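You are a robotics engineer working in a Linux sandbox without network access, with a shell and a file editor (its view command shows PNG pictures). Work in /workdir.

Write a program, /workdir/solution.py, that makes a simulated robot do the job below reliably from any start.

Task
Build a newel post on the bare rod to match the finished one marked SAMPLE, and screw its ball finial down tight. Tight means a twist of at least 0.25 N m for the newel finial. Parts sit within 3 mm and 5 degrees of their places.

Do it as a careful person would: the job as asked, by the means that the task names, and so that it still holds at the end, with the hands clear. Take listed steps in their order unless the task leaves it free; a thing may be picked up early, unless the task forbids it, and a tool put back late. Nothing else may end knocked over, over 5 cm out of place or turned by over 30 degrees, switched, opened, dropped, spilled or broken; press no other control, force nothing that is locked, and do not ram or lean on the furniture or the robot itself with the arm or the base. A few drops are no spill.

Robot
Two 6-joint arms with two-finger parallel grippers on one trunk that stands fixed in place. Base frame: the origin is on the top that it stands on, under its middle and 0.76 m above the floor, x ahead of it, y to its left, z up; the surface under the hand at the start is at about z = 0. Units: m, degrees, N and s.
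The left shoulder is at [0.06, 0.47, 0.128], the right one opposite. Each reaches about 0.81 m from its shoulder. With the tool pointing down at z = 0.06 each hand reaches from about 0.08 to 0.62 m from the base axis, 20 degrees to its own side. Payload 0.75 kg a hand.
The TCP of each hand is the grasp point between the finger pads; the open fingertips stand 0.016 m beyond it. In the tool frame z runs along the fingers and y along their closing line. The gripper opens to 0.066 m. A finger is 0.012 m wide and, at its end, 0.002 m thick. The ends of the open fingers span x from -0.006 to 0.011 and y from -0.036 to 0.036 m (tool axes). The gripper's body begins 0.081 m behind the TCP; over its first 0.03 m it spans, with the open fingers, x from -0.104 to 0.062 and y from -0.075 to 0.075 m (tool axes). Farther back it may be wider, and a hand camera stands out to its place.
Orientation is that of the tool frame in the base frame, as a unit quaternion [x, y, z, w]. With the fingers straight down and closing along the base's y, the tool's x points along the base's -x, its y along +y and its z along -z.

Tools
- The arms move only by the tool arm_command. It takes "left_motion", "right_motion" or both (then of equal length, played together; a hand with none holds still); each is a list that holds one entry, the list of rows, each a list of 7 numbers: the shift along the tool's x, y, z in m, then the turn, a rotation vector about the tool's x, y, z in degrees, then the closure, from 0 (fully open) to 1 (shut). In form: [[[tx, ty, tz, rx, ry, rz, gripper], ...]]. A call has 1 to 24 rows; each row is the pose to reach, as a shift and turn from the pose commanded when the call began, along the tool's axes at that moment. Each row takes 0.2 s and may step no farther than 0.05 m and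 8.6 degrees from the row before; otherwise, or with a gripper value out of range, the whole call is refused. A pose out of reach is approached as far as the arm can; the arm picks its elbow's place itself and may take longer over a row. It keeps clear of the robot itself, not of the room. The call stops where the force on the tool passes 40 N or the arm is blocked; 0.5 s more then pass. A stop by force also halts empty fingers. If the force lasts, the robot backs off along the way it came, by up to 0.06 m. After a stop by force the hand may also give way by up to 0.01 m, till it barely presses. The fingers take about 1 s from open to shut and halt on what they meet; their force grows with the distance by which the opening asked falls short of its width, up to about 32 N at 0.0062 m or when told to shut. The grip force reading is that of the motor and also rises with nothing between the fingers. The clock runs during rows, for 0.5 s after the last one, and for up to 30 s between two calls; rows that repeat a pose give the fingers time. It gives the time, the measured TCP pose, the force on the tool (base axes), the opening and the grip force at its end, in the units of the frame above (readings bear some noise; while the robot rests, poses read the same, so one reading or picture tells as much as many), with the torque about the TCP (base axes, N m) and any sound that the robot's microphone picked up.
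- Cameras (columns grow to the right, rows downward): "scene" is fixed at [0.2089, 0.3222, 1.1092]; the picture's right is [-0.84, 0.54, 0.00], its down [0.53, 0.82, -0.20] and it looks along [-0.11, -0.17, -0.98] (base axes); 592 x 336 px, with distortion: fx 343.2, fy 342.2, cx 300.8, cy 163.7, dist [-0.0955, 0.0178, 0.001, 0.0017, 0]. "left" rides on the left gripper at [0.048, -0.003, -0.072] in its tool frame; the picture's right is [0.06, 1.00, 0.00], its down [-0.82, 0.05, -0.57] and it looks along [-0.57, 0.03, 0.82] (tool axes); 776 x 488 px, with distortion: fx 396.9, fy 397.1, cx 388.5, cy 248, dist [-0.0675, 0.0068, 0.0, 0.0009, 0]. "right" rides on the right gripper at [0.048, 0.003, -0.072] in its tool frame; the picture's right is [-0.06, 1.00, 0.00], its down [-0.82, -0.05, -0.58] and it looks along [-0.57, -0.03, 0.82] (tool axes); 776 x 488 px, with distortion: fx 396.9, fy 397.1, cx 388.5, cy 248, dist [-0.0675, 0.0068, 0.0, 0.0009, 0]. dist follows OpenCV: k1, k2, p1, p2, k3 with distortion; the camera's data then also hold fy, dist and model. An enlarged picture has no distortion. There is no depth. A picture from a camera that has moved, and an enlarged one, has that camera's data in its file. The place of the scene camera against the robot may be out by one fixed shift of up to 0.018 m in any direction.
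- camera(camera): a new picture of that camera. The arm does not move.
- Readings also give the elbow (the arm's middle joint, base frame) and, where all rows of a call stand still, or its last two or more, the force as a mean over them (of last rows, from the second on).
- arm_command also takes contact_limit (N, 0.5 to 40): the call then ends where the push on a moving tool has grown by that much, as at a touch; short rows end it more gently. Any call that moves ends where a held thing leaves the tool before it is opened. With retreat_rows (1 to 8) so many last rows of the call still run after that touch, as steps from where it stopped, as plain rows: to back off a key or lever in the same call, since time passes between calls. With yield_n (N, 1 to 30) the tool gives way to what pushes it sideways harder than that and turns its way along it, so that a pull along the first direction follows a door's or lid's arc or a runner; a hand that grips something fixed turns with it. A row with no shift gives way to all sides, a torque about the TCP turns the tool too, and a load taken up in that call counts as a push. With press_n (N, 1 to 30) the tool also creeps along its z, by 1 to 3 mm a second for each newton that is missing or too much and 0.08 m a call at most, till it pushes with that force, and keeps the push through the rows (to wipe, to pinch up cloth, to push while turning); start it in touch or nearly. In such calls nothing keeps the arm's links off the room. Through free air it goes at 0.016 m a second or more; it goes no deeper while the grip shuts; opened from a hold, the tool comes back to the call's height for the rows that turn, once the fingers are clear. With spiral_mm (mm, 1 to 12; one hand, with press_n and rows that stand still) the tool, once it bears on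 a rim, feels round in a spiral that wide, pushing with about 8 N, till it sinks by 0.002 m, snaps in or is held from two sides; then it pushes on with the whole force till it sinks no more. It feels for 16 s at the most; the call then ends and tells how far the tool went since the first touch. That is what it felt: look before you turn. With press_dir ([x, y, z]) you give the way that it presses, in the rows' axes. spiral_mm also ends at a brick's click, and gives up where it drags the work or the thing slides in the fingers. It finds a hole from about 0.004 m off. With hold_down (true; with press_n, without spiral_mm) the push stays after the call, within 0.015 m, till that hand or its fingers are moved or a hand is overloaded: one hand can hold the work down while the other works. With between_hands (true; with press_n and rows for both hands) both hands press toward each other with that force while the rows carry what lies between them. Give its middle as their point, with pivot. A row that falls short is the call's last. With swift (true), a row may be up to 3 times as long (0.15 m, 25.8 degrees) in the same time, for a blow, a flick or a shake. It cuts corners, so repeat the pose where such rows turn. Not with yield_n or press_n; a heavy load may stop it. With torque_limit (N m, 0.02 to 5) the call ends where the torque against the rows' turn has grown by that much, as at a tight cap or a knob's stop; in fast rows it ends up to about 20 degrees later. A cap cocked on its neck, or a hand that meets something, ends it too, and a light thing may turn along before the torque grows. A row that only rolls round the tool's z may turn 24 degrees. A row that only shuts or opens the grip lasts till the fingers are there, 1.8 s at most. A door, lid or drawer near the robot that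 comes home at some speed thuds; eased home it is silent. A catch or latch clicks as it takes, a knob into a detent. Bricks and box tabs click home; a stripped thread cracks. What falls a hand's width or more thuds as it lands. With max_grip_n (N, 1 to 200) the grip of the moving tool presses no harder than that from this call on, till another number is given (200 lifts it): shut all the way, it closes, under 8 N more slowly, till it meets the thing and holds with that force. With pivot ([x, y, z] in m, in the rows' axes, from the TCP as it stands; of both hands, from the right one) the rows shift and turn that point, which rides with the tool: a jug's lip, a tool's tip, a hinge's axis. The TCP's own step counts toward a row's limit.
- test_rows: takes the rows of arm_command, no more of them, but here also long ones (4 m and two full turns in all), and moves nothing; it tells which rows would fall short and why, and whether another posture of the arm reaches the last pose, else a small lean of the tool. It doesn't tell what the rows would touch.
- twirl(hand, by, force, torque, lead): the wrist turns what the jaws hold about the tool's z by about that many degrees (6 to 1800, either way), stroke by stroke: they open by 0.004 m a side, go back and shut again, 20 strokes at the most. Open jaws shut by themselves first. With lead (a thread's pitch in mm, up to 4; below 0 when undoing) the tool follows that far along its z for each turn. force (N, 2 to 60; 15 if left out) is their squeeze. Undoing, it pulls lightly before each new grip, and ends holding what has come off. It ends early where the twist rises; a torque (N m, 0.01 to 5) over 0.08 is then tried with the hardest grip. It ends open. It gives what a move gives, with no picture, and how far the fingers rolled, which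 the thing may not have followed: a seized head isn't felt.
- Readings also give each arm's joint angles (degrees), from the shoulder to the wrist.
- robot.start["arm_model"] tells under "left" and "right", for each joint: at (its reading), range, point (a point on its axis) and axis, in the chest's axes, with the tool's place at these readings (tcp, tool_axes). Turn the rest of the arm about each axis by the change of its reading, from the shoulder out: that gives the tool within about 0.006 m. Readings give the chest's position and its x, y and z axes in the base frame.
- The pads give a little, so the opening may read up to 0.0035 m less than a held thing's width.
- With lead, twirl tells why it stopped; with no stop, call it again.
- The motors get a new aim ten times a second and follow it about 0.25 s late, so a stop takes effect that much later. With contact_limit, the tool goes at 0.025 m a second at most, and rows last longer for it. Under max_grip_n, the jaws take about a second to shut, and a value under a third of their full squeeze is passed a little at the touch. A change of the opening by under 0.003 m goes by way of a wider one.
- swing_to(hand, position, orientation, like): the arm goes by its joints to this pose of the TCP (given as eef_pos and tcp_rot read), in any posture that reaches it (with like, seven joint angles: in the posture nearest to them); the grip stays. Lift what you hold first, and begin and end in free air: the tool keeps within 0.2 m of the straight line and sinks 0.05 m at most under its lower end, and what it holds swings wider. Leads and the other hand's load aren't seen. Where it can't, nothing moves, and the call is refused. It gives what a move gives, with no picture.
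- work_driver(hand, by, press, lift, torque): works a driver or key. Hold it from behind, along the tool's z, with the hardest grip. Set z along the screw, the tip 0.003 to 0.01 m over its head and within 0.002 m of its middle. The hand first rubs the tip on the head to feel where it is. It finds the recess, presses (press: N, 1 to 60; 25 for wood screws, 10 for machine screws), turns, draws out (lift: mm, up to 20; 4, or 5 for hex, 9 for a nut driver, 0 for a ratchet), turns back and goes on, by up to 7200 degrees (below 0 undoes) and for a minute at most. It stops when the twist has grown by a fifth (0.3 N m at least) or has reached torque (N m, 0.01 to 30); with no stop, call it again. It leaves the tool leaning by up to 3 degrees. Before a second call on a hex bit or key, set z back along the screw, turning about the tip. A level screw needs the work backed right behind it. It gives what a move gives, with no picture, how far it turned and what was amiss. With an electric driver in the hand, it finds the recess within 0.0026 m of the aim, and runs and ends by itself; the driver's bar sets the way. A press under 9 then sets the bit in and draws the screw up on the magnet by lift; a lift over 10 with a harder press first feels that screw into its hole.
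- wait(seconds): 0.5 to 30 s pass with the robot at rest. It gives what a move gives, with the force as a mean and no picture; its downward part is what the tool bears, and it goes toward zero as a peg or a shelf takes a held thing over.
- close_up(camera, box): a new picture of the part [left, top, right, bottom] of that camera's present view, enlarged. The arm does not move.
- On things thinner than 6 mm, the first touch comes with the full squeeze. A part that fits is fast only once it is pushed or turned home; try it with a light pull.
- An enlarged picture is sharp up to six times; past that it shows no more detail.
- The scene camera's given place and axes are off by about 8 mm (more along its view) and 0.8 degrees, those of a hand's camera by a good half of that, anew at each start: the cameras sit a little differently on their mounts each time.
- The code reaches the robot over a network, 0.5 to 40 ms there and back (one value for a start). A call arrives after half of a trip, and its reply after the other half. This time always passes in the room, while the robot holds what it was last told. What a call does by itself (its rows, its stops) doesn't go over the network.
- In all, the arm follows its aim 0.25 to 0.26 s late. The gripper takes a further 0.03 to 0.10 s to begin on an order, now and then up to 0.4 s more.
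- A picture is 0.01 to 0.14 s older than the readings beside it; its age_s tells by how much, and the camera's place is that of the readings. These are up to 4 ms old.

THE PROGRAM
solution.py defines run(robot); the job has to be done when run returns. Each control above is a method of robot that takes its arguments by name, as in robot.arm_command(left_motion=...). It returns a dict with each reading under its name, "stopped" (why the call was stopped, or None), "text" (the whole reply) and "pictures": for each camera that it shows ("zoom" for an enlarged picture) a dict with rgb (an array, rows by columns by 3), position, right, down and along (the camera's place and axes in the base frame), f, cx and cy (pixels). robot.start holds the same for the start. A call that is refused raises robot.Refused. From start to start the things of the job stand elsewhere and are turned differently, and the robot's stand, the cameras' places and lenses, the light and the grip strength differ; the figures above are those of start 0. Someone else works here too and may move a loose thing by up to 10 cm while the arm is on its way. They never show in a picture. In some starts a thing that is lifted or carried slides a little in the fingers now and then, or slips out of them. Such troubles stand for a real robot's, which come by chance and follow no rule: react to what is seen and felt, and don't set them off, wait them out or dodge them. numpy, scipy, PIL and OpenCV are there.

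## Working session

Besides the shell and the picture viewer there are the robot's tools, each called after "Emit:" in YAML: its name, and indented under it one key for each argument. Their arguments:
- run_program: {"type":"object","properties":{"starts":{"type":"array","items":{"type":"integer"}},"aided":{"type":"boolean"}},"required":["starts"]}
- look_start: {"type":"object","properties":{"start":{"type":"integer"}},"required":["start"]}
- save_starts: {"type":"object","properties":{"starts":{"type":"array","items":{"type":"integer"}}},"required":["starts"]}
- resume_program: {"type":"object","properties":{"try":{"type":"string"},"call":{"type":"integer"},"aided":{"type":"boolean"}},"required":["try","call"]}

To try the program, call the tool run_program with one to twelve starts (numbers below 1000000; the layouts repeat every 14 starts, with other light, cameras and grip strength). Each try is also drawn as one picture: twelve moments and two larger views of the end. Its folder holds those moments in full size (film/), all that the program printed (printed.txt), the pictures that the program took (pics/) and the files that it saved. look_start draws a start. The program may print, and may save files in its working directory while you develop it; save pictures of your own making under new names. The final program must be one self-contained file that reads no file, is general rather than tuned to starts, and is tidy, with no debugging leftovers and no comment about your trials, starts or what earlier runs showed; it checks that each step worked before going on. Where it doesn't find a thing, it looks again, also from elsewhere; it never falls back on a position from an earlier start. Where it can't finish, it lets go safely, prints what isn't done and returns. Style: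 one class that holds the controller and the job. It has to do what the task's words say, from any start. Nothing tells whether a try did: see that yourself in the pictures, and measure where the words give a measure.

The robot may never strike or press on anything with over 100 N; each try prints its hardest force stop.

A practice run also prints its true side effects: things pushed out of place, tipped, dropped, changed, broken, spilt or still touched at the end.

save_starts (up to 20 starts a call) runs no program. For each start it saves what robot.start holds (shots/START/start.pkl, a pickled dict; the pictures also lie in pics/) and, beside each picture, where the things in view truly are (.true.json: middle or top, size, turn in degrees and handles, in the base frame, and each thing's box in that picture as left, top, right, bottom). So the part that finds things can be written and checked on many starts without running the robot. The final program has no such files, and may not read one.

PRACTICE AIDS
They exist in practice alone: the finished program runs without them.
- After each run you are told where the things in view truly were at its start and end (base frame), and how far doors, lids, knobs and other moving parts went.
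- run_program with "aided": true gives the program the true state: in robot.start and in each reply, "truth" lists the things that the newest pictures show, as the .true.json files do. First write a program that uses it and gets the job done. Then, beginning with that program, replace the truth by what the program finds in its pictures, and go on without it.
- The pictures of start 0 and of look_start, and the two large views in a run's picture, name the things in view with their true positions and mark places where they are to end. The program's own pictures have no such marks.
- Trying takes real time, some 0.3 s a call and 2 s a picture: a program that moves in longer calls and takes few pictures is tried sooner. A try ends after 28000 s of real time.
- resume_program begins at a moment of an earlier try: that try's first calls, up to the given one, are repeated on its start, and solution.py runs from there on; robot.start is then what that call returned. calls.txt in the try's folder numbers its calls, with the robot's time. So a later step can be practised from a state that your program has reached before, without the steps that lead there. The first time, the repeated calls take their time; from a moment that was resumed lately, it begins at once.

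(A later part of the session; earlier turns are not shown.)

```bash
cd /workdir && cat src/a_head.py src/b_vision.py
```

```text
"""Build a newel post on the bare rod to match the sample, and screw its finial tight.

One hand carries the parts with its fingers leaning, so that its camera looks straight down
and the rod passes the gripper while a part is lowered to its seat. The hand that reaches
over the rod upright then turns the finial down. Lengths are in metres, angles in degrees.
"""
import contextlib
import functools
import itertools
from types import SimpleNamespace

import cv2
import numpy as np
from scipy.optimize import least_squares, linear_sum_assignment
from scipy.spatial.distance import cdist
from scipy.spatial.transform import Rotation

UP = np.array([0.0, 0.0, 1.0])
UPRIGHT = np.eye(3)

# The arm: link lengths, joint ranges, and how far a joint rests from its command.
ELBOW_OFFSET, UPPER_ARM, FOREARM, WRIST_TO_TCP, LINK_RADIUS = 0.06, 0.30, 0.30, 0.20, 0.033
LEAST_REACH = 0.188
JOINT_LOW = np.array([-175.0, -104.0, 2.0, -175.0, -105.0, -175.0])
JOINT_HIGH = np.array([175.0, 70.0, 178.0, 175.0, 126.0, 175.0])
JOINT_PLAY = np.array([0.13, 0.92, 0.50, 0.13, 0.20, 0.18])
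JOINT_SAG = np.array([0.0, -1.13, -0.45, 0.0, 0.0, 0.0])
JOINT_SCATTER = np.array([0.09, 0.14, 0.21, 0.16, 0.18, 0.14])
SAG_PER_METRE = np.array([0.4, 3.0, 2.0, 1.0, 1.0, 1.0])
FULL_OPENING = 0.066
PAD_X = 0.0025
PINCH = np.array([PAD_X, 0.0, 0.009])
BALL_DEPTH = 0.006

# The robot's own mast and arm bases, as upright cylinders (x, y, radius, top, rounding of the top).
# The mast is taken stouter than it is, since a hand knows its place against it only to a centimetre.
ROBOT_POSTS = [(0.0, 0.0, 0.055, 0.04, 0.0), (0.0, 0.0, 0.042, 0.09, 0.0), (0.0, 0.0, 0.032, 1.0, 0.0),
               (0.06, 0.47, 0.105, 0.025, 0.0), (0.06, 0.47, 0.075, 0.16, 0.0),
               (0.06, -0.47, 0.105, 0.025, 0.0), (0.06, -0.47, 0.075, 0.16, 0.0)]
MAST_CLEARANCE = 0.085

# Outline of a fingertip in tool axes (y from the inner face), as the hand camera sees it.
FINGER_OUTLINE = np.array([[0.0147, 0.0050, -0.010], [0.0077, 0.0002, 0.016],
                           [-0.0027, 0.0002, 0.016], [-0.0096, 0.0019, -0.006]])

# The foot plate with its rod, and the board that the parts wait on.
PLATE_HALF, PLATE_TOP, FIRST_SEAT, BOLT_OFFSET, BOLT_RADIUS = 0.07, 0.008, 0.010, 0.0542, 0.0054
ROD_RADIUS, ROD_TIP_RADIUS, ROD_TOP = 0.005, 0.004, 0.237
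BOARD_TOP, BORE_RIM, POST_RADIUS = 0.015, 0.0075, 0.03
THREAD_PITCH, THREAD_START, FINIAL_START, FINIAL_GAP, TIGHT_TORQUE = 0.0015, 0.2153, 0.234, 0.0108, 0.25

# How far the finial tilts where it has toppled and rests on its ball and the rim of its foot.
TOPPLED_TILT = 76

# The lean of the fingers that lets the rod pass the gripper, how high over the rod a part arrives,
# and a height that clears both posts.
THREADING_LEAN, HOVER, CLEAR_HEIGHT = 44, 0.04, 0.36
ATTEMPTS = 8

# The stages of coming down on a part: the height over it, the length of a row, and how far round it is sought.
APPROACH = [(0.1, 0.03, 0.025), (0.045, 0.015, 0.006), (0.02, 0.007, 0.004), (0, 0.004, 0.003), (0, 0.004, 0.003)]

# Views of the plate as (distance, lean, twist), and how far the six joints and a camera's mount may be out.
CALIBRATION_VIEWS = [(0.41, 40, 25), (0.38, 45, 70), (0.37, 25, 45)]
CALIBRATION_DOUBT = np.array([1.4, 0.7, 0.7, 3.0, 3.0, 3.0, 0.4, 0.4, 0.4])

# The level that a picture's lit bench is brought to, and its shares of red, green and blue without a colour cast.
BRIGHTNESS, BENCH_TINT = 140, np.array([1.12, 1.02, 0.86])

# Lengths of confirmed edge that hint at a part, and that leave no doubt of it.
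FAINT, PLAIN = 0.046, 0.06

# Where a hand looks for things on its own side of the bench, the nearest place first.
SEARCH_SPOTS = [(0.12, 0.17), (0.14, 0.28), (0.2, 0.05), (0.26, 0.22), (0.06, 0.14), (0.3, 0.0)]

# Where it looks for a part, one view after the other, from where the part was last.
SURVEY_OFFSETS = np.array([(0, 0, 0), (0, 0, 0), (0.05, 0.05, 0), (-0.1, 0, 0), (0.12, 0, 0), (0, -0.12, 0),
                           (0, 0.12, 0)])


def turned_part(outline, circles, grip, brass=False):
    """A part of revolution: outline and crisp circles as (radius, height), and the height of the waist to hold it by.

    Its crown is the height of the point that shows best from above.
    """
    outline = np.array(outline, float)
    return SimpleNamespace(outline=outline, circles=circles, grip=grip, brass=brass,
                           radius=outline[:, 0].max(), height=outline[-1, 1],
                           crown=outline[-1, 1] if circles else grip)


def ball_outline(radius, middle, latitude):
    """Outline of a ball from this latitude up to its top."""
    angles = np.radians(np.linspace(latitude, 90, 21))
    return list(zip(radius * np.cos(angles), middle + radius * np.sin(angles)))


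FINIAL = "finial"
PARTS = {
    "foot cover": turned_part(
        [(0.030, 0.0003), (0.030, 0.0140), (0.0263, 0.0144), (0.0263, 0.0181), (0.0225, 0.0185),
         (0.0225, 0.022)], [(BORE_RIM, 0.022), (0.0222, 0.022), (0.026, 0.0182)], 0.009),
    "tube": turned_part(
        [(0.019, 0.0), (0.019, 0.055)], [(BORE_RIM, 0.055), (0.019, 0.055)], 0.035),
    "collar": turned_part(
        [(0.0255, 0.0003), (0.0255, 0.0128), (0.0217, 0.0132), (0.0217, 0.016)],
        [(BORE_RIM, 0.016), (0.0214, 0.016)], 0.009, brass=True),
    "urn": turned_part(
        [(0.018, 0.0), (0.0172, 0.005), (0.0142, 0.011), (0.021, 0.0183), (0.0275, 0.029), (0.0288, 0.036),
         (0.0288, 0.040), (0.0257, 0.0465), (0.018, 0.053), (0.018, 0.060)],
        [(BORE_RIM, 0.060), (0.018, 0.060)], 0.037),
    "bead": turned_part(
        [(0.0135, 0.0), (0.0186, 0.004), (0.0223, 0.009), (0.0242, 0.0135), (0.026, 0.0165), (0.0249, 0.0198),
         (0.0267, 0.023), (0.0249, 0.0262), (0.026, 0.0295), (0.0242, 0.0325), (0.0223, 0.037), (0.0186, 0.042),
         (0.0135, 0.046)], [(BORE_RIM, 0.046)], 0.023, brass=True),
    "neck ring": turned_part(
        [(0.022, 0.0003), (0.022, 0.0128), (0.0187, 0.0132), (0.0187, 0.016)],
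        [(BORE_RIM, 0.016), (0.0184, 0.016)], 0.009),
    FINIAL: turned_part(
        [(0.0152, 0.0), (0.0152, 0.0068), (0.0122, 0.008)] + ball_outline(0.0236, 0.0357, -61), [], 0.0357),
}


def top_of(stack):
    """The height that these parts come to on the plate."""
    return FIRST_SEAT + sum(PARTS[name].height for name in stack)


def stacked(stack):
    """The rod with these parts on it, from the plate up, as one part."""
    outlines = [PARTS[name].outline * [1, 0.9999] + [0, top_of(stack[:i])] for i, name in enumerate(stack)]
    if FINIAL not in stack:
        outlines.append([(ROD_RADIUS, top_of(stack)), (ROD_RADIUS, ROD_TOP)])
    return turned_part(np.vstack(outlines), [], 0.0)


# ---------------------------------------------------------------- geometry

def turn(axis, degrees):
    """The rotation matrix about the x, y or z axis."""
    i, j = {"x": (1, 2), "y": (2, 0), "z": (0, 1)}[axis]
    matrix = np.eye(3)
    matrix[i, i] = matrix[j, j] = np.cos(np.radians(degrees))
    matrix[j, i] = np.sin(np.radians(degrees))
    matrix[i, j] = -matrix[j, i]
    return matrix


def from_rotvec(degrees):
    return Rotation.from_rotvec(degrees, degrees=True).as_matrix()


def to_rotvec(matrix):
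    return Rotation.from_matrix(matrix).as_rotvec(degrees=True)


def unit(vector):
    return vector / (np.linalg.norm(vector, axis=-1, keepdims=True) + 1e-12)


def level_distance(a, b):
    return np.hypot(*(a[:2] - b[:2]))


def heading(azimuth):
    return np.array([np.cos(np.radians(azimuth)), np.sin(np.radians(azimuth)), 0.0])


def bearing(vector):
    return np.degrees(np.arctan2(vector[1], vector[0]))


def fan(step, widest):
    """Angles to both sides of 0, the smallest first."""
    return sorted(range(-widest, widest + 1, step), key=abs)


def straight_line(start, end, step, angle):
    """Poses on the straight way between two poses, at most this step and this angle apart."""
    spin = to_rotvec(start[1].T @ end[1])
    count = int(max(np.linalg.norm(end[0] - start[0]) / step, np.linalg.norm(spin) / angle)) + 1
    return [(start[0] + (end[0] - start[0]) * t, start[1] @ from_rotvec(spin * t))
            for t in np.arange(1, count + 1) / count]


def leaning_tool(azimuth, lean):
    """Tool axes with level jaws, the fingers leaning toward the azimuth and the camera on top."""
    return turn("z", azimuth) @ turn("y", 180 - lean) @ turn("z", 180)


def tool_angles(tool):
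    """The azimuth and the lean of a tool with level jaws."""
    azimuth = bearing(np.cross(UP, tool[:, 1]))
    return azimuth, np.degrees(np.arctan2(tool[:, 2] @ heading(azimuth), -tool[2, 2]))


def forward_kinematics(arm, q):
    axes = turn("z", arm.sense * q[0]) @ turn("y", q[1])
    point = arm.shoulder + axes @ [ELBOW_OFFSET, 0, UPPER_ARM]
    axes = axes @ turn("y", q[2])
    point = point + FOREARM * axes[:, 2]
    axes = axes @ turn("z", arm.sense * q[3]) @ turn("y", q[4]) @ turn("z", arm.sense * q[5])
    return point + WRIST_TO_TCP * axes[:, 2], axes


def in_range(q, margin):
    return np.all(q > JOINT_LOW + margin) and np.all(q < JOINT_HIGH - margin)


def inverse_kinematics(arm, point, axes, margin=0.0):
    """Joint angles with the wrist bent forward, or None where the pose is out of reach."""
    wrist = point - WRIST_TO_TCP * axes[:, 2] - arm.shoulder
    reach, upper = np.linalg.norm(wrist), np.hypot(ELBOW_OFFSET, UPPER_ARM)
    if reach > upper + FOREARM - 0.001 - 0.002 * margin:
        return None
    crook = np.degrees(np.arctan2(ELBOW_OFFSET, UPPER_ARM))
    at_shoulder = np.degrees(np.arccos((upper**2 + reach**2 - FOREARM**2) / (2 * upper * reach)))
    at_elbow = np.degrees(np.arccos((upper**2 + FOREARM**2 - reach**2) / (2 * upper * FOREARM)))
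    waist = bearing(wrist)
    shoulder = np.degrees(np.arctan2(np.hypot(*wrist[:2]), wrist[2])) - at_shoulder - crook
    elbow = 180 - at_elbow + crook
    rest = (turn("z", waist) @ turn("y", shoulder + elbow)).T @ axes
    q = np.array([arm.sense * waist, shoulder, elbow, arm.sense * bearing(rest[:, 2]),
                  np.degrees(np.arccos(np.clip(rest[2, 2], -1, 1))),
                  arm.sense * bearing([-rest[2, 0], rest[2, 1]])])
    return q if in_range(q, margin) else None


def box_points(x, y, z, counts):
    grids = [np.linspace(*span, count) for span, count in zip((x, y, z), counts)]
    return np.stack(np.meshgrid(*grids), -1).reshape(-1, 3)


def surface_points(part):
    """Points on a cylinder round the part, in its own axes."""
    return np.array([part.radius * heading(angle) + height * UP
                     for angle in range(0, 360, 30) for height in (0, part.height)])


@functools.cache
def finger_points(opening):
    """Points over both fingers, in tool axes."""
    points = [(x, side * (opening / 2 + y), 0.016 - 0.068 * t)
              for t in np.linspace(0, 1, 9) for side in (-1, 1)
              for x in (-0.003 - 0.023 * t, PAD_X, 0.008 + 0.020 * t)
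              for y in (0.004 * t, 0.003 + 0.010 * t + 0.014 * t * t)]
    roots = [box_points((-0.022, 0.022), (side * opening / 2, side * (opening / 2 + 0.028)),
                        (-0.081, -0.05), (3, 3, 3)) for side in (-1, 1)]
    return np.vstack([points] + roots)


HAND_BODY = np.vstack([
    box_points((-0.032, 0.024), (-0.075, 0.075), (-0.111, -0.081), (4, 11, 2)),
    box_points((-0.035, 0.024), (-0.035, 0.035), (-0.23, -0.11), (3, 4, 7)),
    box_points((0.044, 0.062), (-0.012, 0.012), (-0.090, -0.070), (2, 3, 2)),
    [(x, y, z) for y in (-0.023, 0.0, 0.023)
     for x, z in ((-0.103, -0.094), (-0.113, -0.116), (-0.084, -0.103), (-0.064, -0.112))]])


def link_points(arm, q):
    """Points along the middle of the upper arm and the forearm."""
    upper = turn("z", arm.sense * q[0]) @ turn("y", q[1])
    elbow = arm.shoulder + upper @ [ELBOW_OFFSET, 0, UPPER_ARM]
    return np.vstack([arm.shoulder + np.outer(np.linspace(0.15, UPPER_ARM, 6), upper[:, 2]),
                      elbow + np.outer(np.linspace(0, FOREARM, 11), (upper @ turn("y", q[2]))[:, 2])])


def gap_to_posts(points, posts):
    """Least distance from the points to upright cylinders given as (x, y, radius, top, rounding)."""
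    x, y, radius, top, rounding = np.asarray(posts, float).T
    sideways = np.hypot(points[:, :1] - x, points[:, 1:2] - y) - radius + rounding
    above = points[:, 2:] - top + rounding
    outside = np.hypot(np.maximum(sideways, 0), np.maximum(above, 0))
    return (outside + np.minimum(np.maximum(sideways, above), 0) - rounding).min()


def lying_axes(azimuth):
    """The axes of a toppled finial whose foot points toward the azimuth."""
    return turn("z", azimuth) @ turn("y", -TOPPLED_TILT)


def waist_height(part, axes):
    """The height of a part's waist over the floor that it rests on with these axes."""
    return ((part.outline - [0, part.grip]) @ [np.hypot(*axes[:2, 2]), -axes[2, 2]]).max()


def resting_foot(part, spot, axes):
    """The foot of a part that rests with these axes, and with its waist over this spot of the floor."""
    return spot + waist_height(part, axes) * UP - part.grip * axes[:, 2]


def cylinder_round(name, foot):
    """An upright cylinder that takes in a standing part."""
    part = PARTS[name]
    return (*foot[:2], part.radius, foot[2] + part.height, part.radius if name == FINIAL else 0.0)


# ---------------------------------------------------------------- vision

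def make_view(picture, position=None, axes=None, rgb=None):
    """A picture with its lens and the camera's pose; `blind` marks what the robot itself hides."""
    if axes is None:
        position = np.array(picture["position"], float)
        axes = np.stack([picture["right"], picture["down"], picture["along"]], 1)
        axes = Rotation.from_matrix(axes).as_matrix()
    if rgb is None:
        rgb = np.asarray(picture["rgb"], np.float32)
        rgb = rgb * np.float32(BRIGHTNESS / max(np.percentile(rgb, 70), 20))
    smooth = cv2.GaussianBlur(rgb, (0, 0), 0.9)
    return SimpleNamespace(
        rgb=rgb, position=position, axes=axes, blind=np.zeros(rgb.shape[:2], np.uint8), heeded=1, fields={},
        focal=np.array([picture["f"], picture.get("fy", picture["f"])]),
        centre=np.array([picture["cx"], picture["cy"]]),
        dist=np.array(picture.get("dist", np.zeros(5)), float),
        gradient=[cv2.Sobel(smooth, -1, *order, ksize=3) / 8 for order in ((1, 0), (0, 1))])


def colour_gains(view):
    """The gains that take a camera's colour cast out, from a view that shows mostly the bench."""
    pixels = view.rgb[::4, ::4].reshape(-1, 3) + 1
    light = pixels.mean(1)
    unclipped = pixels.max(1) < 0.97 * pixels.max()
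    lit = pixels[unclipped & (light >= np.median(light[unclipped]))]
    return np.float32(BENCH_TINT / np.median(lit / lit.mean(1, keepdims=True), axis=0))


def true_colours(view, gains):
    """A view's picture without its camera's colour cast. What dazzles the camera stays white."""
    return np.minimum(view.rgb * gains, view.rgb.max() * gains.min())


def ignore_backdrop(view, backdrop):
    """Heed only those edges of a view that lie where it differs from an earlier one of the same scene."""
< truncated lines 334-630 >
...fit_crown(view, part, crown):
    """Fit the top face of a part, or its ball, to a view from above, however the rest of it is tilted."""
    if part.circles:
        radius = part.outline[-1, 0]
        part = turned_part([(radius, part.height - 0.0001), (radius, part.height)], part.circles, part.height)
    fit = fit_part(view, part, crown - part.crown * UP, 0.001, 0.001)
    if fit.support < 0.7:
        fit = best_fit([fit, fit_part(view, part, crown - part.crown * UP, 0.012, 0.008)])
    fit.position = fit.position + part.crown * fit.axes[:, 2]
    return fit


def rod_lean(view, plate, stack, half):
    """The small rotation of a fitted plate that puts its rod, which ends at its tip, on the picture's."""
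    edges, weights = rod_edges((view.position - plate.position) @ plate.axes, top_of(stack))
    flanks = edges[edges[:, 2] < ROD_TOP - 1e-6, :2][[0, -1]]
    beyond = [line_edges([*flank, ROD_TOP + 0.005], [*flank, ROD_TOP + 0.02], 5) for flank in flanks]
    edges, weights = np.vstack([edges, *beyond]), np.r_[weights, np.full(10, -0.04)]
    shifts = level_grid([0, 0], half, 0.0005, 0).reshape(-1, 3)
    standing = placed(edges, plate.position, plate.axes)
    points = standing[:, :3] + shifts[:, None] * edges[:, 2:3] / ROD_TOP
    shift = shifts[(edge_agreement(view, standing, points) @ weights).argmax()]
    return from_rotvec(np.degrees(np.cross(UP, shift) / ROD_TOP))


def fit_post(view, position, axes, stack, doubt):
    """Fit the plate and its rod to a view, tilting them by about `doubt` degrees at the most.

    The result's `tip` is the top of the rod, and it has a support for the plate and for the rod.
    """
    def plate_model(camera):
        return unhidden(plate_edges(), stacked(stack), camera)

    edges = placed(plate_model((view.position - position) @ axes), position, axes)
    shift, _ = best_shift(view, edges, level_grid([0, 0], 0.02, 0.001, 0).reshape(-1, 3))
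    plate = best_fit(fit_pose(view, plate_model, start, axes, (0.03, 0.03, 0.007 * doubt), (doubt, doubt, 4),
                              (8, 6, 4, 3)) for start in (position, position + shift))
    axes = rod_lean(view, plate, stack, min(0.008 * doubt, 0.016)) @ plate.axes
    rod, weights = rod_edges((view.position - plate.position) @ axes, top_of(stack))
    fit = fit_pose(view, lambda camera: np.vstack([plate_model(camera), rod]), plate.position, axes,
                   (0.01, 0.01, 0.007 * doubt), (doubt / 2, doubt / 2, 2), (4, 3, 2, 2))
    fit.rod_support = np.average(fit.confirmed[-len(rod):], weights=weights)
    fit.plate_support, fit.tip = plate.support, fit.position + ROD_TOP * fit.axes[:, 2]
    return fit


def peaks(scores, count, spacing):
    """The indices of the highest places of a map, at least `spacing` cells apart."""
    tops = scores >= cv2.dilate(scores, np.ones((2 * spacing + 1,) * 2))
    return sorted(zip(*np.nonzero(tops & (scores > 0))), key=lambda cell: -scores[cell])[:count]


def search_plates(view, centre, half):
    """The two most plate-like places within `half` of the centre, as (position, yaw)."""
    step, size = 0.002, 56
    grid = level_grid(centre, half + size * step, step, PLATE_TOP)
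    pixels = project(view, grid)
    seen = cv2.erode(is_visible(view, pixels).astype(np.uint8), np.ones((5, 5)))
    field = edge_field(sample(view.rgb, pixels), 1.2) * seen[..., None]
    poses, maps = list(itertools.product(range(0, 90, 3), (0.96, 1.0, 1.04))), []
    for yaw, scale in poses:
        edges = placed(plate_edges(), np.zeros(3), turn("z", yaw))
        cells = np.round(edges[:, :2] * scale / step).astype(int) + size
        wanted = -(edges[:, 3] + 1j * edges[:, 4]) ** 2
        template = np.zeros((2 * size + 1, 2 * size + 1, 2), np.float32)
        np.add.at(template, (cells[:, 1], cells[:, 0]), np.stack([wanted.real, wanted.imag], 1))
        maps.append(cv2.matchTemplate(field, template, cv2.TM_CCORR))
    best = np.argmax(maps, axis=0)
    return [(grid[row + size, column + size] * [1, 1, 0], poses[best[row, column]][0])
            for row, column in peaks(np.max(maps, axis=0), 2, 30)]


def is_post(fit):
    return fit.support > 0.6 and fit.rod_support > 0.55


def is_plate(fit):
    return fit.plate_support > 0.6


def find_post(view, centre, half, stack, doubt, proof=is_post):
    """The fit of the plate whose rod carries this stack, or None if the view doesn't show it."""
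    fits = (fit_post(view, position, turn("z", yaw), stack, doubt)
            for position, yaw in search_plates(view, centre, half))
    return next(filter(proof, fits), None)


def find_plates(view, centre, half):
    """The fits of the plates near the centre, whatever stands on them."""
    fits = [fit_pose(view, lambda camera: plate_edges(), position, turn("z", yaw), 0.02, 1, (8, 6, 4, 3))
            for position, yaw in search_plates(view, centre, half)]
    return [fit for fit in fits if fit.support > 0.6]


def find_label(view, centre, half):
    """The middle of the sample's red label, if it lies within `half` of the centre."""
    step = 0.002
    grid = level_grid(centre, half, step, PLATE_TOP)
    red, green, blue = np.moveaxis(sample(view.colours, project(view, grid)), -1, 0)
    mask = ((red > 2.2 * np.maximum(green, blue)) & (red > 70)).astype(np.uint8)
    count, labels = cv2.connectedComponents(cv2.morphologyEx(mask, cv2.MORPH_CLOSE, np.ones((7, 7))))
    blobs = [grid[labels == label] for label in range(1, count)]
    blobs = [blob for blob in blobs if 0.0004 < len(blob) * step**2 < 0.0025]
    return max(blobs, key=len).mean(0) * [1, 1, 0] if blobs else None


def warmth(view):
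    """How much redder than the bench each pixel is: below -0.1 for steel that mirrors the ceiling."""
    if "warmth" not in view.fields:
        smooth = cv2.GaussianBlur(view.colours, (0, 0), 1.5) + 8
        ratio = np.log(smooth[..., 0] / smooth[..., 2])
        view.fields["warmth"] = ratio - np.median(ratio[(view.blind == 0) & (smooth.mean(2) > 70)])
    return view.fields["warmth"]


def steel_share(view, part, position):
    """The share of a standing part's top that has the colour of steel, seen from above."""
    top = sample(warmth(view), project(view, circle_edges(position + part.height * UP, 0.0105, 24)[:, :3]))
    return np.mean(top < -0.04)


def evidence_for(view, part, position):
    """The length of the part's edges that a view from above bears out, less what it belies.

    The finial's outline is too faint for that, so its glint stands in for it.
    """
    if not part.circles:
        return 0.1 * min(glint(view, part, level_grid(position, 0.006, 0.002, position[2])).max(), 1)
    spacing = 0.002
    edges = placed(part_edges(part, view.position - position, spacing), position, np.eye(3))
    edges = edges[is_visible(view, project(view, edges[:, :3]))]
    length = spacing * (edge_agreement(view, edges, edges[:, :3], 1.0) - 0.2).sum()
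    if not part.brass:
        length *= np.clip((steel_share(view, part, position) - 0.4) / 0.3, 0, 1)
    return length * colour_match(view, part, position, (0.6, 0.75, 0.9, 1.0, 1.1))


def glint(view, part, positions):
    """About 1 at those positions where a polished ball mirrors the lamps amid an even, dull ring of steel."""
    def rings(image, *shares):
        offsets = np.vstack([circle_edges(np.zeros(3), share * part.radius, 16)[:, :3] for share in shares])
        return sample(image, project(view, mirrors[..., None, :] + offsets))

    middles = positions + part.grip * UP
    mirrors = middles + part.radius * unit(unit(view.position - middles) + UP)
    light = cv2.GaussianBlur(view.rgb.mean(2), (0, 0), 1.2) * (view.blind == 0)
    core, rim = rings(light, 0.1, 0.22).mean(-1), rings(light, 0.6, 0.75)
    steel = np.clip(-rings(warmth(view), 0.4).mean(-1) / 0.09, 0, 1)
    dull = np.exp(-((rim.mean(-1) - 0.72 * BRIGHTNESS) / (0.32 * BRIGHTNESS)) ** 2)
    return (core - rim.max(-1)) / (np.ptp(rim, axis=-1) + 20) * steel * dull


def colour_match(view, part, position, radii=(0.6, 0.75, 0.9)):
    """From 1 where the part's body shows the colour of its metal to 0 where it shows the other's."""
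    sight = unit(view.position - position)
    across = unit(np.cross(sight, heading(30)))
    ring = circle_edges(np.zeros(3), part.radius, 40)[:, :2] @ [across, np.cross(sight, across)]
    points = position + part.grip * UP + np.multiply.outer(radii, ring)
    brass = brassiness(sample(view.colours, project(view, points))).mean(1).max()
    return np.clip(brass / 0.4 if part.brass else (0.6 - brass) / 0.3, 0, 1)


def find_parts(view, centres, reach, taken):
    """The evidence for each named part within reach of its centre, and its place. Some places are taken."""
    spots, claims, names = list(taken), {}, list(centres)
    for name, centre in centres.items():
        part, grid = PARTS[name], level_grid(centre, reach, 0.002, BOARD_TOP)
        if part.circles:
            rings = np.vstack([circle_edges(height * UP, radius, 20)
                               for radius, height in part.circles[:2] + [(part.radius, part.grip)]])
            scores = edge_agreement(view, placed(rings, centre, np.eye(3)), grid[:, :, None] + rings[:, :3]).mean(2)
        else:
            scores = glint(view, part, grid)
        scores *= np.linalg.norm((grid - centre)[..., :2], axis=2) < reach
        for cell in peaks(scores.astype(np.float32), 12, 12):
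            claim = locate_part(view, part, grid[cell])
            spot = next((i for i, place in enumerate(spots) if level_distance(place, claim[1]) < 0.03), len(spots))
            if spot == len(spots):
                spots.append(claim[1])
            if claim[0] > claims.get((name, spot), [0])[0]:
                claims[name, spot] = claim
    free = range(len(taken), len(spots))
    table = np.array([[claims.get((name, spot), [0])[0] for spot in free] for name in names], ndmin=2)
    return {names[row]: claims[names[row], free[column]]
            for row, column in zip(*linear_sum_assignment(table, maximize=True)) if table[row, column] > FAINT}


def locate_part(view, part, guess):
    """The evidence for a part near the guess, on the board or on the bench, and its place on the board."""
    def matched(place):
        edges = placed(part_edges(part, view.position - place), place, np.eye(3))
        return place + best_shift(view, edges, level_grid([0, 0], 0.004, 0.0005, 0).reshape(-1, 3), 1.0)[0]

    places = [matched(on_floor(view, part, guess, floor)) for floor in (BOARD_TOP, 0)]
    return max(evidence_for(view, part, place) for place in places), places[0]


def read_order(view, foot, axes):
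    """The order of the parts on a finished post, by the outline and the colour at every height."""
    names = [name for name in PARTS if name != FINIAL]
    camera = (view.position - foot) @ axes

    @functools.cache
    def merit(name, below):
        part, height = PARTS[name], top_of(below) * UP
        edges = part_edges(turned_part(part.outline, [], 0.0), camera - height, 0.001)
        across = np.abs(edges[:, :3] @ unit(np.cross(UP, camera))) > 0.9 * np.hypot(*edges[:, :2].T)
        flanks = placed(edges[across], foot + axes @ height, axes)
        agreement = edge_agreement(view, flanks, flanks[:, :3]).mean()
        front = box_points((0, 0), (-0.008, 0.008), (0.003, part.height - 0.003), (1, 5, 9)) + height
        front = (front + [0.8 * part.radius, 0, 0]) @ (axes @ turn("z", bearing(camera))).T + foot
        brass = brassiness(sample(view.colours, project(view, front))).mean()
        return part.height * (agreement + 0.5 * (brass if part.brass else -brass))

    best = max(itertools.permutations(names),
               key=lambda order: sum(merit(name, frozenset(order[:i])) for i, name in enumerate(order)))
    return [*best, FINIAL]


def fit_sample(view, plate):
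    """The order of the parts on a finished post, and the share of its outline that then fits."""
    ball, top = PARTS[FINIAL], top_of(PARTS) - PARTS[FINIAL].height
    seat = plate.position + top * plate.axes[:, 2]
    edges = placed(part_edges(ball, view.position - seat), seat, np.eye(3))
    shift, _ = best_shift(view, edges, np.outer(np.linspace(-0.012, 0.012, 49), view.axes[:, 0]))
    axes = from_rotvec(np.degrees(np.cross(UP, shift)) / top) @ plate.axes
    order = read_order(view, plate.position, axes)
    fit = fit_pose(view, lambda camera: np.vstack([plate_edges(), part_edges(stacked(order), camera)]),
                   plate.position, axes, 0.005, 1, (4, 3, 2))
    return order, fit.confirmed[len(plate_edges()):].mean()


def side_axes(view, point):
    """Level toward the camera, level across its sight, and up, as the rows of a matrix."""
    toward = unit((view.position - point) * [1, 1, 0])
    return np.stack([toward, np.cross(UP, toward), UP])


def side_shifts(view, point, half, step):
    """Shifts across the sight of a camera that looks from the side."""
    count = 2 * int(half / step) + 1
    return box_points((0, 0), (-half, half), (-half, half), (1, count, count)) @ side_axes(view, point)


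def fit_tip(view, tip, stack, search):
    """Fit the top of the post to an enlarged view from the side. Its `position` is the tip's."""
    shoulder = max(THREAD_START, top_of(stack))
    thread = [(0.0045, shoulder + 0.0001), (0.0045, ROD_TOP - 0.002), (ROD_TIP_RADIUS, ROD_TOP - 0.0018),
              (ROD_TIP_RADIUS, ROD_TOP)]
    post = turned_part(np.vstack([stacked(stack).outline[:-1], [(ROD_RADIUS, shoulder)], thread]),
                       [(ROD_RADIUS, THREAD_START), (ROD_TIP_RADIUS, ROD_TOP)], 0.0)

    def top(camera):
        edges = part_edges(post, camera + ROD_TOP * UP, 0.001)
        return placed(edges[edges[:, 2] > ROD_TOP - 0.042], -ROD_TOP * UP, np.eye(3))

    edges = placed(top(view.position - tip), tip, np.eye(3))
    shifts = [best_shift(view, edges, side_shifts(view, tip, half, 0.0003))[0] for half in {0.003, search}]
    return best_fit(fit_pose(view, top, tip + shift, np.eye(3), 0.0005, 0.2, (4, 3)) for shift in shifts)


def fit_from_side(view, part, position, axes, slide, tilt):
    """Fit a part to an enlarged view from the side, if it may have slid and tilted this far."""
    middle, toward = part.crown * UP, side_axes(view, position)[0]
    shifts, guesses = side_shifts(view, position, slide, 0.0005), []
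    for angle in np.arange(-tilt, tilt + 0.1, 2):
        tilted = from_rotvec(angle * toward) @ axes
        start = position + (axes - tilted) @ middle
        edges = placed(part_edges(part, (view.position - start) @ tilted, 0.002), start, tilted)
        shift, score = best_shift(view, edges, shifts, 2.0)
        guesses.append((score - 0.002 * abs(angle) - 3 * np.linalg.norm(shift), start + shift, tilted))
    _, start, tilted = max(guesses, key=lambda guess: guess[0])
    return fit_pose(view, lambda camera: part_edges(part, camera, 0.0015), start, tilted,
                    0.001, 0.7, (5, 4, 3), middle)
```

```bash
cd /workdir && sed -n 34,340p src/b_vision.py
```

```text
def ignore_backdrop(view, backdrop):
    """Heed only those edges of a view that lie where it differs from an earlier one of the same scene."""
    now, before = (cv2.GaussianBlur(picture.rgb, (0, 0), 1.5) + 5 for picture in (view, backdrop))
    change = np.abs(now - np.median(now / before, axis=(0, 1)) * before).max(2)
    slope = np.hypot(*backdrop.gradient).max(2)
    changed = (change > 5 + cv2.dilate(slope, np.ones((5, 5)))).astype(np.uint8)
    changed = cv2.dilate(cv2.morphologyEx(changed, cv2.MORPH_OPEN, np.ones((3, 3))), np.ones((11, 11)))
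    view.heeded, view.fields = changed[..., None], {}
    view.gradient = [gradient * view.heeded for gradient in view.gradient]


def project(view, points):
    """The pixels at which a view shows these points."""
    local = (points - view.position) @ view.axes
    flat = np.clip(local[..., :2] / np.maximum(local[..., 2:], 1e-4), -1.6, 1.6)
    x, y = flat[..., 0], flat[..., 1]
    k1, k2, p1, p2 = view.dist[:4]
    r2 = x * x + y * y
    scale = 1 + k1 * r2 + k2 * r2 * r2
    bent = np.stack([x * scale + 2 * p1 * x * y + p2 * (r2 + 2 * x * x),
                     y * scale + p1 * (r2 + 2 * y * y) + 2 * p2 * x * y], -1)
    return bent * view.focal + view.centre


def sample(image, pixels, outside=0):
    """The image's values at an array of pixel positions."""
    flat = pixels.reshape(-1, 2).astype(np.float32)
    padded = np.vstack([flat, np.zeros((1024 - len(flat) % 1024, 2), np.float32)]).reshape(-1, 1024, 2)
    values = cv2.remap(image, padded, None, cv2.INTER_LINEAR, borderValue=[outside] * 4)
    return values.reshape(-1, *image.shape[2:])[:len(flat)].reshape(*pixels.shape[:-1], *image.shape[2:])


def is_visible(view, pixels):
    return sample(view.blind, pixels, outside=1) == 0


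def mask_post(view, foot, stack):
    """Mark the part of a view that the parts on a rod hide."""
    rims = np.vstack([circle_edges(foot + height * UP, POST_RADIUS, 12) for height in (0, top_of(stack))])
    cv2.fillConvexPoly(view.blind, cv2.convexHull(project(view, rims[:, :3]).astype(np.int32)), 1)


def brassiness(rgb):
    """1 for the deep yellow of brass, 0 for steel and wood."""
    red, green, blue = np.moveaxis(rgb, -1, 0)
    return np.clip(((np.minimum(red, 1.3 * green) - blue) / (red + green + blue + 30) - 0.21) / 0.06, 0, 1)


def edge_field(rgb, blur):
    """The picture's edges as vectors of length up to 1, whatever their contrast.

    A vector points at twice the angle of the edge's normal, so that it doesn't matter which
    side of the edge is the brighter.
    """
    def doubled_slope(width):
        smooth = cv2.GaussianBlur(rgb, (0, 0), width)
        slope = (cv2.Sobel(smooth, -1, 1, 0, ksize=3) + 1j * cv2.Sobel(smooth, -1, 0, 1, ksize=3)) / 8
        return (slope * slope).sum(2)

    sharp, soft = doubled_slope(blur), doubled_slope(3 * blur)
    nearby = cv2.dilate(np.abs(sharp), np.ones((2 * int(blur + 0.8) + 1,) * 2))
    field = sharp / (0.8 * nearby + 2 * np.abs(soft) + 20 / blur**2)
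    return np.dstack([field.real, field.imag]).astype(np.float32)


def level_grid(centre, half, step, height):
    """A square of points round the centre, at this height."""
    ticks = np.arange(-half, half + step / 2, step)
    x, y = np.meshgrid(centre[0] + ticks, centre[1] + ticks)
    return np.dstack([x, y, np.full_like(x, height)])


def circle_edges(centre, radius, count):
    """Points and tangents of a level circle."""
    angle = (np.arange(count) + 0.5) * 2 * np.pi / count
    out = np.stack([np.cos(angle), np.sin(angle), 0 * angle], 1)
    return np.hstack([np.asarray(centre) + radius * out, np.cross(UP, out)])


def line_edges(start, end, count):
    start, end = np.asarray(start, float), np.asarray(end, float)
    points = start + (np.arange(count)[:, None] + 0.5) / count * (end - start)
    return np.hstack([points, np.tile(unit(end - start), (count, 1))])


def plate_edges():
    corners = np.array([[1, 1], [-1, 1], [-1, -1], [1, -1], [1, 1]])
    sides = [line_edges([*a, PLATE_TOP], [*b, PLATE_TOP], 20)
             for a, b in zip(PLATE_HALF * corners, PLATE_HALF * corners[1:])]
    bolts = [circle_edges([*c, PLATE_TOP], BOLT_RADIUS, 16) for c in BOLT_OFFSET * corners[:4]]
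    return np.vstack(sides + bolts)


def rod_edges(camera, bare_from):
    """The flanks and the tip of the rod, as seen from a camera placed in the plate's axes, and their weights.

    The flanks count for less the more the camera looks along them.
    """
    distance = np.hypot(*camera[:2])
    spread = np.degrees(np.arccos(min(ROD_RADIUS / distance, 1)))
    feet = [ROD_RADIUS * heading(bearing(camera) + side * spread) for side in (-1, 1)]
    count = int(min(6 + 120 * (ROD_TOP - bare_from), 1 + 400 * distance))
    flanks = [line_edges(foot + (bare_from + 0.003) * UP, foot + (ROD_TOP - 0.001) * UP, count) for foot in feet]
    weights = np.r_[np.full(2 * count, 0.5 / max(count, 15)), np.full(24, 1 / 24)]
    return np.vstack(flanks + [circle_edges(ROD_TOP * UP, ROD_TIP_RADIUS, 24)]), weights


def part_edges(part, camera, spacing=0.003):
    """The silhouette and the crisp circles that a camera sees of a part, all in the part's axes."""
    outline = np.vstack([[0, part.outline[0, 1]], part.outline, [0, part.height]])
    runs = np.diff(outline, axis=0)
    normals = unit(runs[:, ::-1] * [1, -1])
    distance, toward = np.hypot(*camera[:2]), bearing(camera)
    least = 0.013 / np.linalg.norm(camera - part.height * UP)
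    edges = [circle_edges(height * UP, radius, int(max(6.3 * radius, least) / spacing))
             for radius, height in part.circles]
    for (radius, height), run, (out, up), before, ahead in zip(outline[1:], runs[1:], normals[1:], normals, runs):
        if (ahead[0] * run[1] - ahead[1] * run[0] > 0
                and all(np.hypot(radius - r, height - z) > 0.001 for r, z in part.circles)):
            corner = circle_edges(height * UP, radius, int(6.3 * radius / spacing))
            sight = np.stack([corner[:, :2] @ camera[:2] / radius - radius, 0 * corner[:, 0] + camera[2] - height], 1)
            edges.append(corner[(sight @ before) * (sight @ [out, up]) < 0])
        grazing = (radius * out - (camera[2] - height) * up) / (distance * out + 1e-9)
        if abs(grazing) < 1:
            for side in (-1, 1):
                flank = heading(toward + side * np.degrees(np.arccos(grazing)))
                start = radius * flank + height * UP
                edges.append(line_edges(start, start + run[0] * flank + run[1] * UP, round(np.hypot(*run) / spacing)))
    return unhidden(np.vstack(edges), part, camera)


def unhidden(edges, part, camera):
    """The edges that the part doesn't hide from the camera."""
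    rays = edges[:, None, :3] + np.geomspace(0.001, 0.25, 24)[:, None] * unit(camera - edges[:, None, :3])
    solid = np.interp(rays[..., 2], part.outline[:, 1], part.outline[:, 0], left=0, right=0) - 0.0003
    return edges[np.all(np.linalg.norm(rays[..., :2], axis=2) > solid, axis=1)]


def finger_edges(opening):
    outlines = [FINGER_OUTLINE * [1, side, 1] + [0, side * opening / 2, 0] for side in (-1, 1)]
    return np.vstack([line_edges(a, b, 14) for outline in outlines for a, b in zip(outline, outline[1:])])


def placed(edges, position, axes):
    """Edges, as rows of a point and a tangent, taken from a thing's own axes to its place."""
    return np.hstack([edges[:, :3] @ axes.T + position, edges[:, 3:] @ axes.T])


def edge_pixels(view, edges):
    """Where the edges lie in the picture, and their normals there."""
    pixels = project(view, edges[:, :3])
    along = unit(project(view, edges[:, :3] + 1e-4 * edges[:, 3:]) - pixels)
    return pixels, along[:, ::-1] * [1, -1]


def match_edges(view, pixels, normals, reach):
    """The offset along each normal to the best edge within reach, and whether there is one."""
    offsets = np.arange(-reach - 3, reach + 3.01, 0.25)
    probes = pixels[:, None] + offsets[:, None] * normals[:, None]
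    probes = probes + np.multiply.outer([-1.3, 0, 1.3], normals[:, None, ::-1] * [1, -1])
    dx, dy = (sample(gradient, probes).mean(0) for gradient in view.gradient)
    nx, ny = normals[:, None, :1], normals[:, None, 1:]
    across = np.linalg.norm(dx * nx + dy * ny, axis=2)
    aligned = across > 1.5 * np.linalg.norm(dy * nx - dx * ny, axis=2)
    centre = across[:, 12:-12]
    peak = (centre >= across[:, 11:-13]) & (centre > across[:, 13:-11]) & aligned[:, 12:-12]
    crispness = centre - (across[:, :-24] + across[:, 24:]) / 3
    offsets = offsets[12:-12]
    worth = peak * np.sqrt(np.clip(crispness - 1, 0, 20)) * np.exp(-(offsets / reach) ** 2)
    return offsets[worth.argmax(1)], worth.max(1) > 0


def fit_pose(view, model, position, axes, position_doubt, angle_doubt, reaches=(6, 4, 3, 2, 2), pivot=None):
    """Move a model until its edges lie on the picture's. The doubts say how far it may go.

    The model is a function of the camera's place in the model's axes. The result's `support`
    is the share of the visible edges that the picture confirms.
    """
    pivot = np.zeros(3) if pivot is None else pivot
    doubt = np.r_[np.broadcast_to(position_doubt, 3), np.broadcast_to(angle_doubt, 3)]

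    def pose(x):
        moved = from_rotvec(x[3:] * doubt[3:]) @ axes
        return position + x[:3] * doubt[:3] + (axes - moved) @ pivot, moved

    def misfit(x):
        origin, moved = pose(x)
        error = ((project(view, points @ moved.T + origin) - targets) * normals).sum(1)
        soft = np.sign(error) * np.sqrt(np.log1p((error / scale) ** 2)) * scale
        return np.r_[soft / 1.2, x]

    x = np.zeros(6)
    for reach in reaches:
        origin, moved = pose(x)
        edges = model((view.position - origin) @ moved)
        pixels, normals = edge_pixels(view, placed(edges, origin, moved))
        visible = is_visible(view, pixels)
        offsets, found = match_edges(view, pixels, normals, reach)
        found &= visible
        points, normals, scale = edges[found, :3], normals[found], reach / 3
        targets = pixels[found] + offsets[found, None] * normals
        x = least_squares(misfit, x, max_nfev=12).x
    origin, moved = pose(x)
    confirmed = found & (np.abs(offsets) < 1.3)
    return SimpleNamespace(position=origin, axes=moved, edges=edges, confirmed=confirmed, visible=visible,
                           support=confirmed.sum() / max(visible.sum(), 0.4 * len(visible)))


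def best_fit(fits):
    return max(fits, key=lambda fit: fit.support)


def edge_agreement(view, edges, points, blur=1.5):
    """How well the picture bears out each edge, from -1 to 1, if it is moved to these points."""
    if blur not in view.fields:
        view.fields[blur] = edge_field(view.rgb, blur) * (view.blind == 0)[..., None] * view.heeded
    _, normals = edge_pixels(view, edges)
    wanted = (normals[:, 0] + 1j * normals[:, 1]) ** 2
    found = sample(view.fields[blur], project(view, points))
    return found[..., 0] * wanted.real + found[..., 1] * wanted.imag


def best_shift(view, edges, shifts, blur=1.5):
    """Of these shifts of the edges, the one that suits the picture best, with its score."""
    scores = edge_agreement(view, edges, edges[:, :3] + shifts[:, None], blur).mean(1)
    return shifts[scores.argmax()], scores.max()


def fit_part(view, part, position, search, depth):
    """Fit a standing part to a view, within `search` sideways and `depth` up or down."""
    def shifted(start, half, step, blur):
        count = 2 * int(half / step) + 1
        edges = placed(part_edges(part, view.position - start, 0.004), start, np.eye(3))
        shifts = box_points((-half, half), (-half, half), (0, 0), (count, count, 1))
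        shift, score = best_shift(view, edges, shifts, blur)
        return score, start + shift

    sight = position + part.grip * UP - view.position
    pixel = np.linalg.norm(sight) / view.focal[0]
    if search > 20 * pixel:
        position = shifted(position, search, 3 * pixel, 3.0)[1]
    swell = depth * part.radius / np.linalg.norm(sight) / pixel
    rises = np.linspace(-depth, depth, 2 * int(np.ceil(swell / 2)) + 1)
    guesses = [shifted(position + rise * sight / sight[2], min(search, 20 * pixel), 1.5 * pixel, 1.5) for rise in rises]
    return best_fit(fit_pose(view, lambda camera: part_edges(part, camera), start, np.eye(3),
                             (0.003, 0.003, 0.002), (0.3, 0.3, 0.01), (3, 2, 2))
                    for _, start in sorted(guesses, key=lambda guess: -guess[0])[:3])


def on_floor(view, part, position, floor):
    """Where a part would stand on a floor of this height, with its crown at the same place in the picture."""
    sight = position + part.crown * UP - view.position
    return position + (floor - position[2]) * sight / sight[2]


def fit_standing(view, part, guess, search):
    """Fit a part that stands on the board or, if the picture clearly says so, on the bench."""
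    board, bench = (fit_part(view, part, on_floor(view, part, guess, floor), search, 0.003) for floor in (BOARD_TOP, 0))
    return bench if bench.support > board.support + 0.1 else board


def fit_lying(view, spot, search, azimuths):
    """Fit a finial that lies on the board or on the bench, with its foot toward one of the azimuths.

    The result's `position` is the spot under its ball, and its `support` counts the foot as much as the ball.
    """
    part, pixel = PARTS[FINIAL], np.linalg.norm(spot - view.position) / view.focal[0]
    if search > 0.01:
        places = level_grid(spot, search, 0.001, spot[2]).reshape(-1, 3)
        spot = places[glint(view, part, places).argmax()]
    shifts = level_grid([0, 0], 0.005, 2 * pixel, 0).reshape(-1, 3)

    def guess(floor, axes):
        foot = resting_foot(part, on_floor(view, part, spot, floor), axes)
        edges = placed(part_edges(part, (view.position - foot) @ axes), foot, axes)
        shift, score = best_shift(view, edges, shifts, 2.0)
        return score, foot + shift, axes

    def refined(foot, axes):
        fit = fit_pose(view, lambda camera: part_edges(part, camera, 0.002), foot, axes, 0.003, (3, 3, 5),
                       (6, 4, 3, 2), part.grip * UP)
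        at_foot = fit.edges[:, 2] < 0.014
        fit.support = np.mean([fit.confirmed[end].sum() / max(fit.visible[end].sum(), 0.6 * end.sum(), 1)
                               for end in (at_foot, ~at_foot)])
        fit.position = fit.position - resting_foot(part, np.zeros(3), fit.axes)
        return fit

    return best_fit(refined(*start[1:]) for floor in (BOARD_TOP, 0) for start in
                    sorted((guess(floor, lying_axes(azimuth)) for azimuth in azimuths), key=lambda g: -g[0])[:3])


def neck_glint(view, fit):
    """How strongly light and dark alternate where the polished neck of a finial that is fitted as lying would be."""
    neck = box_points((0.012, 0.012), (-0.008, 0.008), (0.003, 0.011), (1, 9, 5))
    pixels = project(view, neck @ fit.axes.T + resting_foot(PARTS[FINIAL], fit.position, fit.axes))
    return np.ptp(sample(view.rgb, pixels).mean(1)) / BRIGHTNESS * is_visible(view, pixels).all()


def fit_crown(view, part, crown):
    """Fit the top face of a part, or its ball, to a view from above, however the rest of it is tilted."""
    if part.circles:
        radius = part.outline[-1, 0]
        part = turned_part([(radius, part.height - 0.0001), (radius, part.height)], part.circles, part.height)
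    fit = fit_part(view, part, crown - part.crown * UP, 0.001, 0.001)
    if fit.support < 0.7:
        fit = best_fit([fit, fit_part(view, part, crown - part.crown * UP, 0.012, 0.008)])
```

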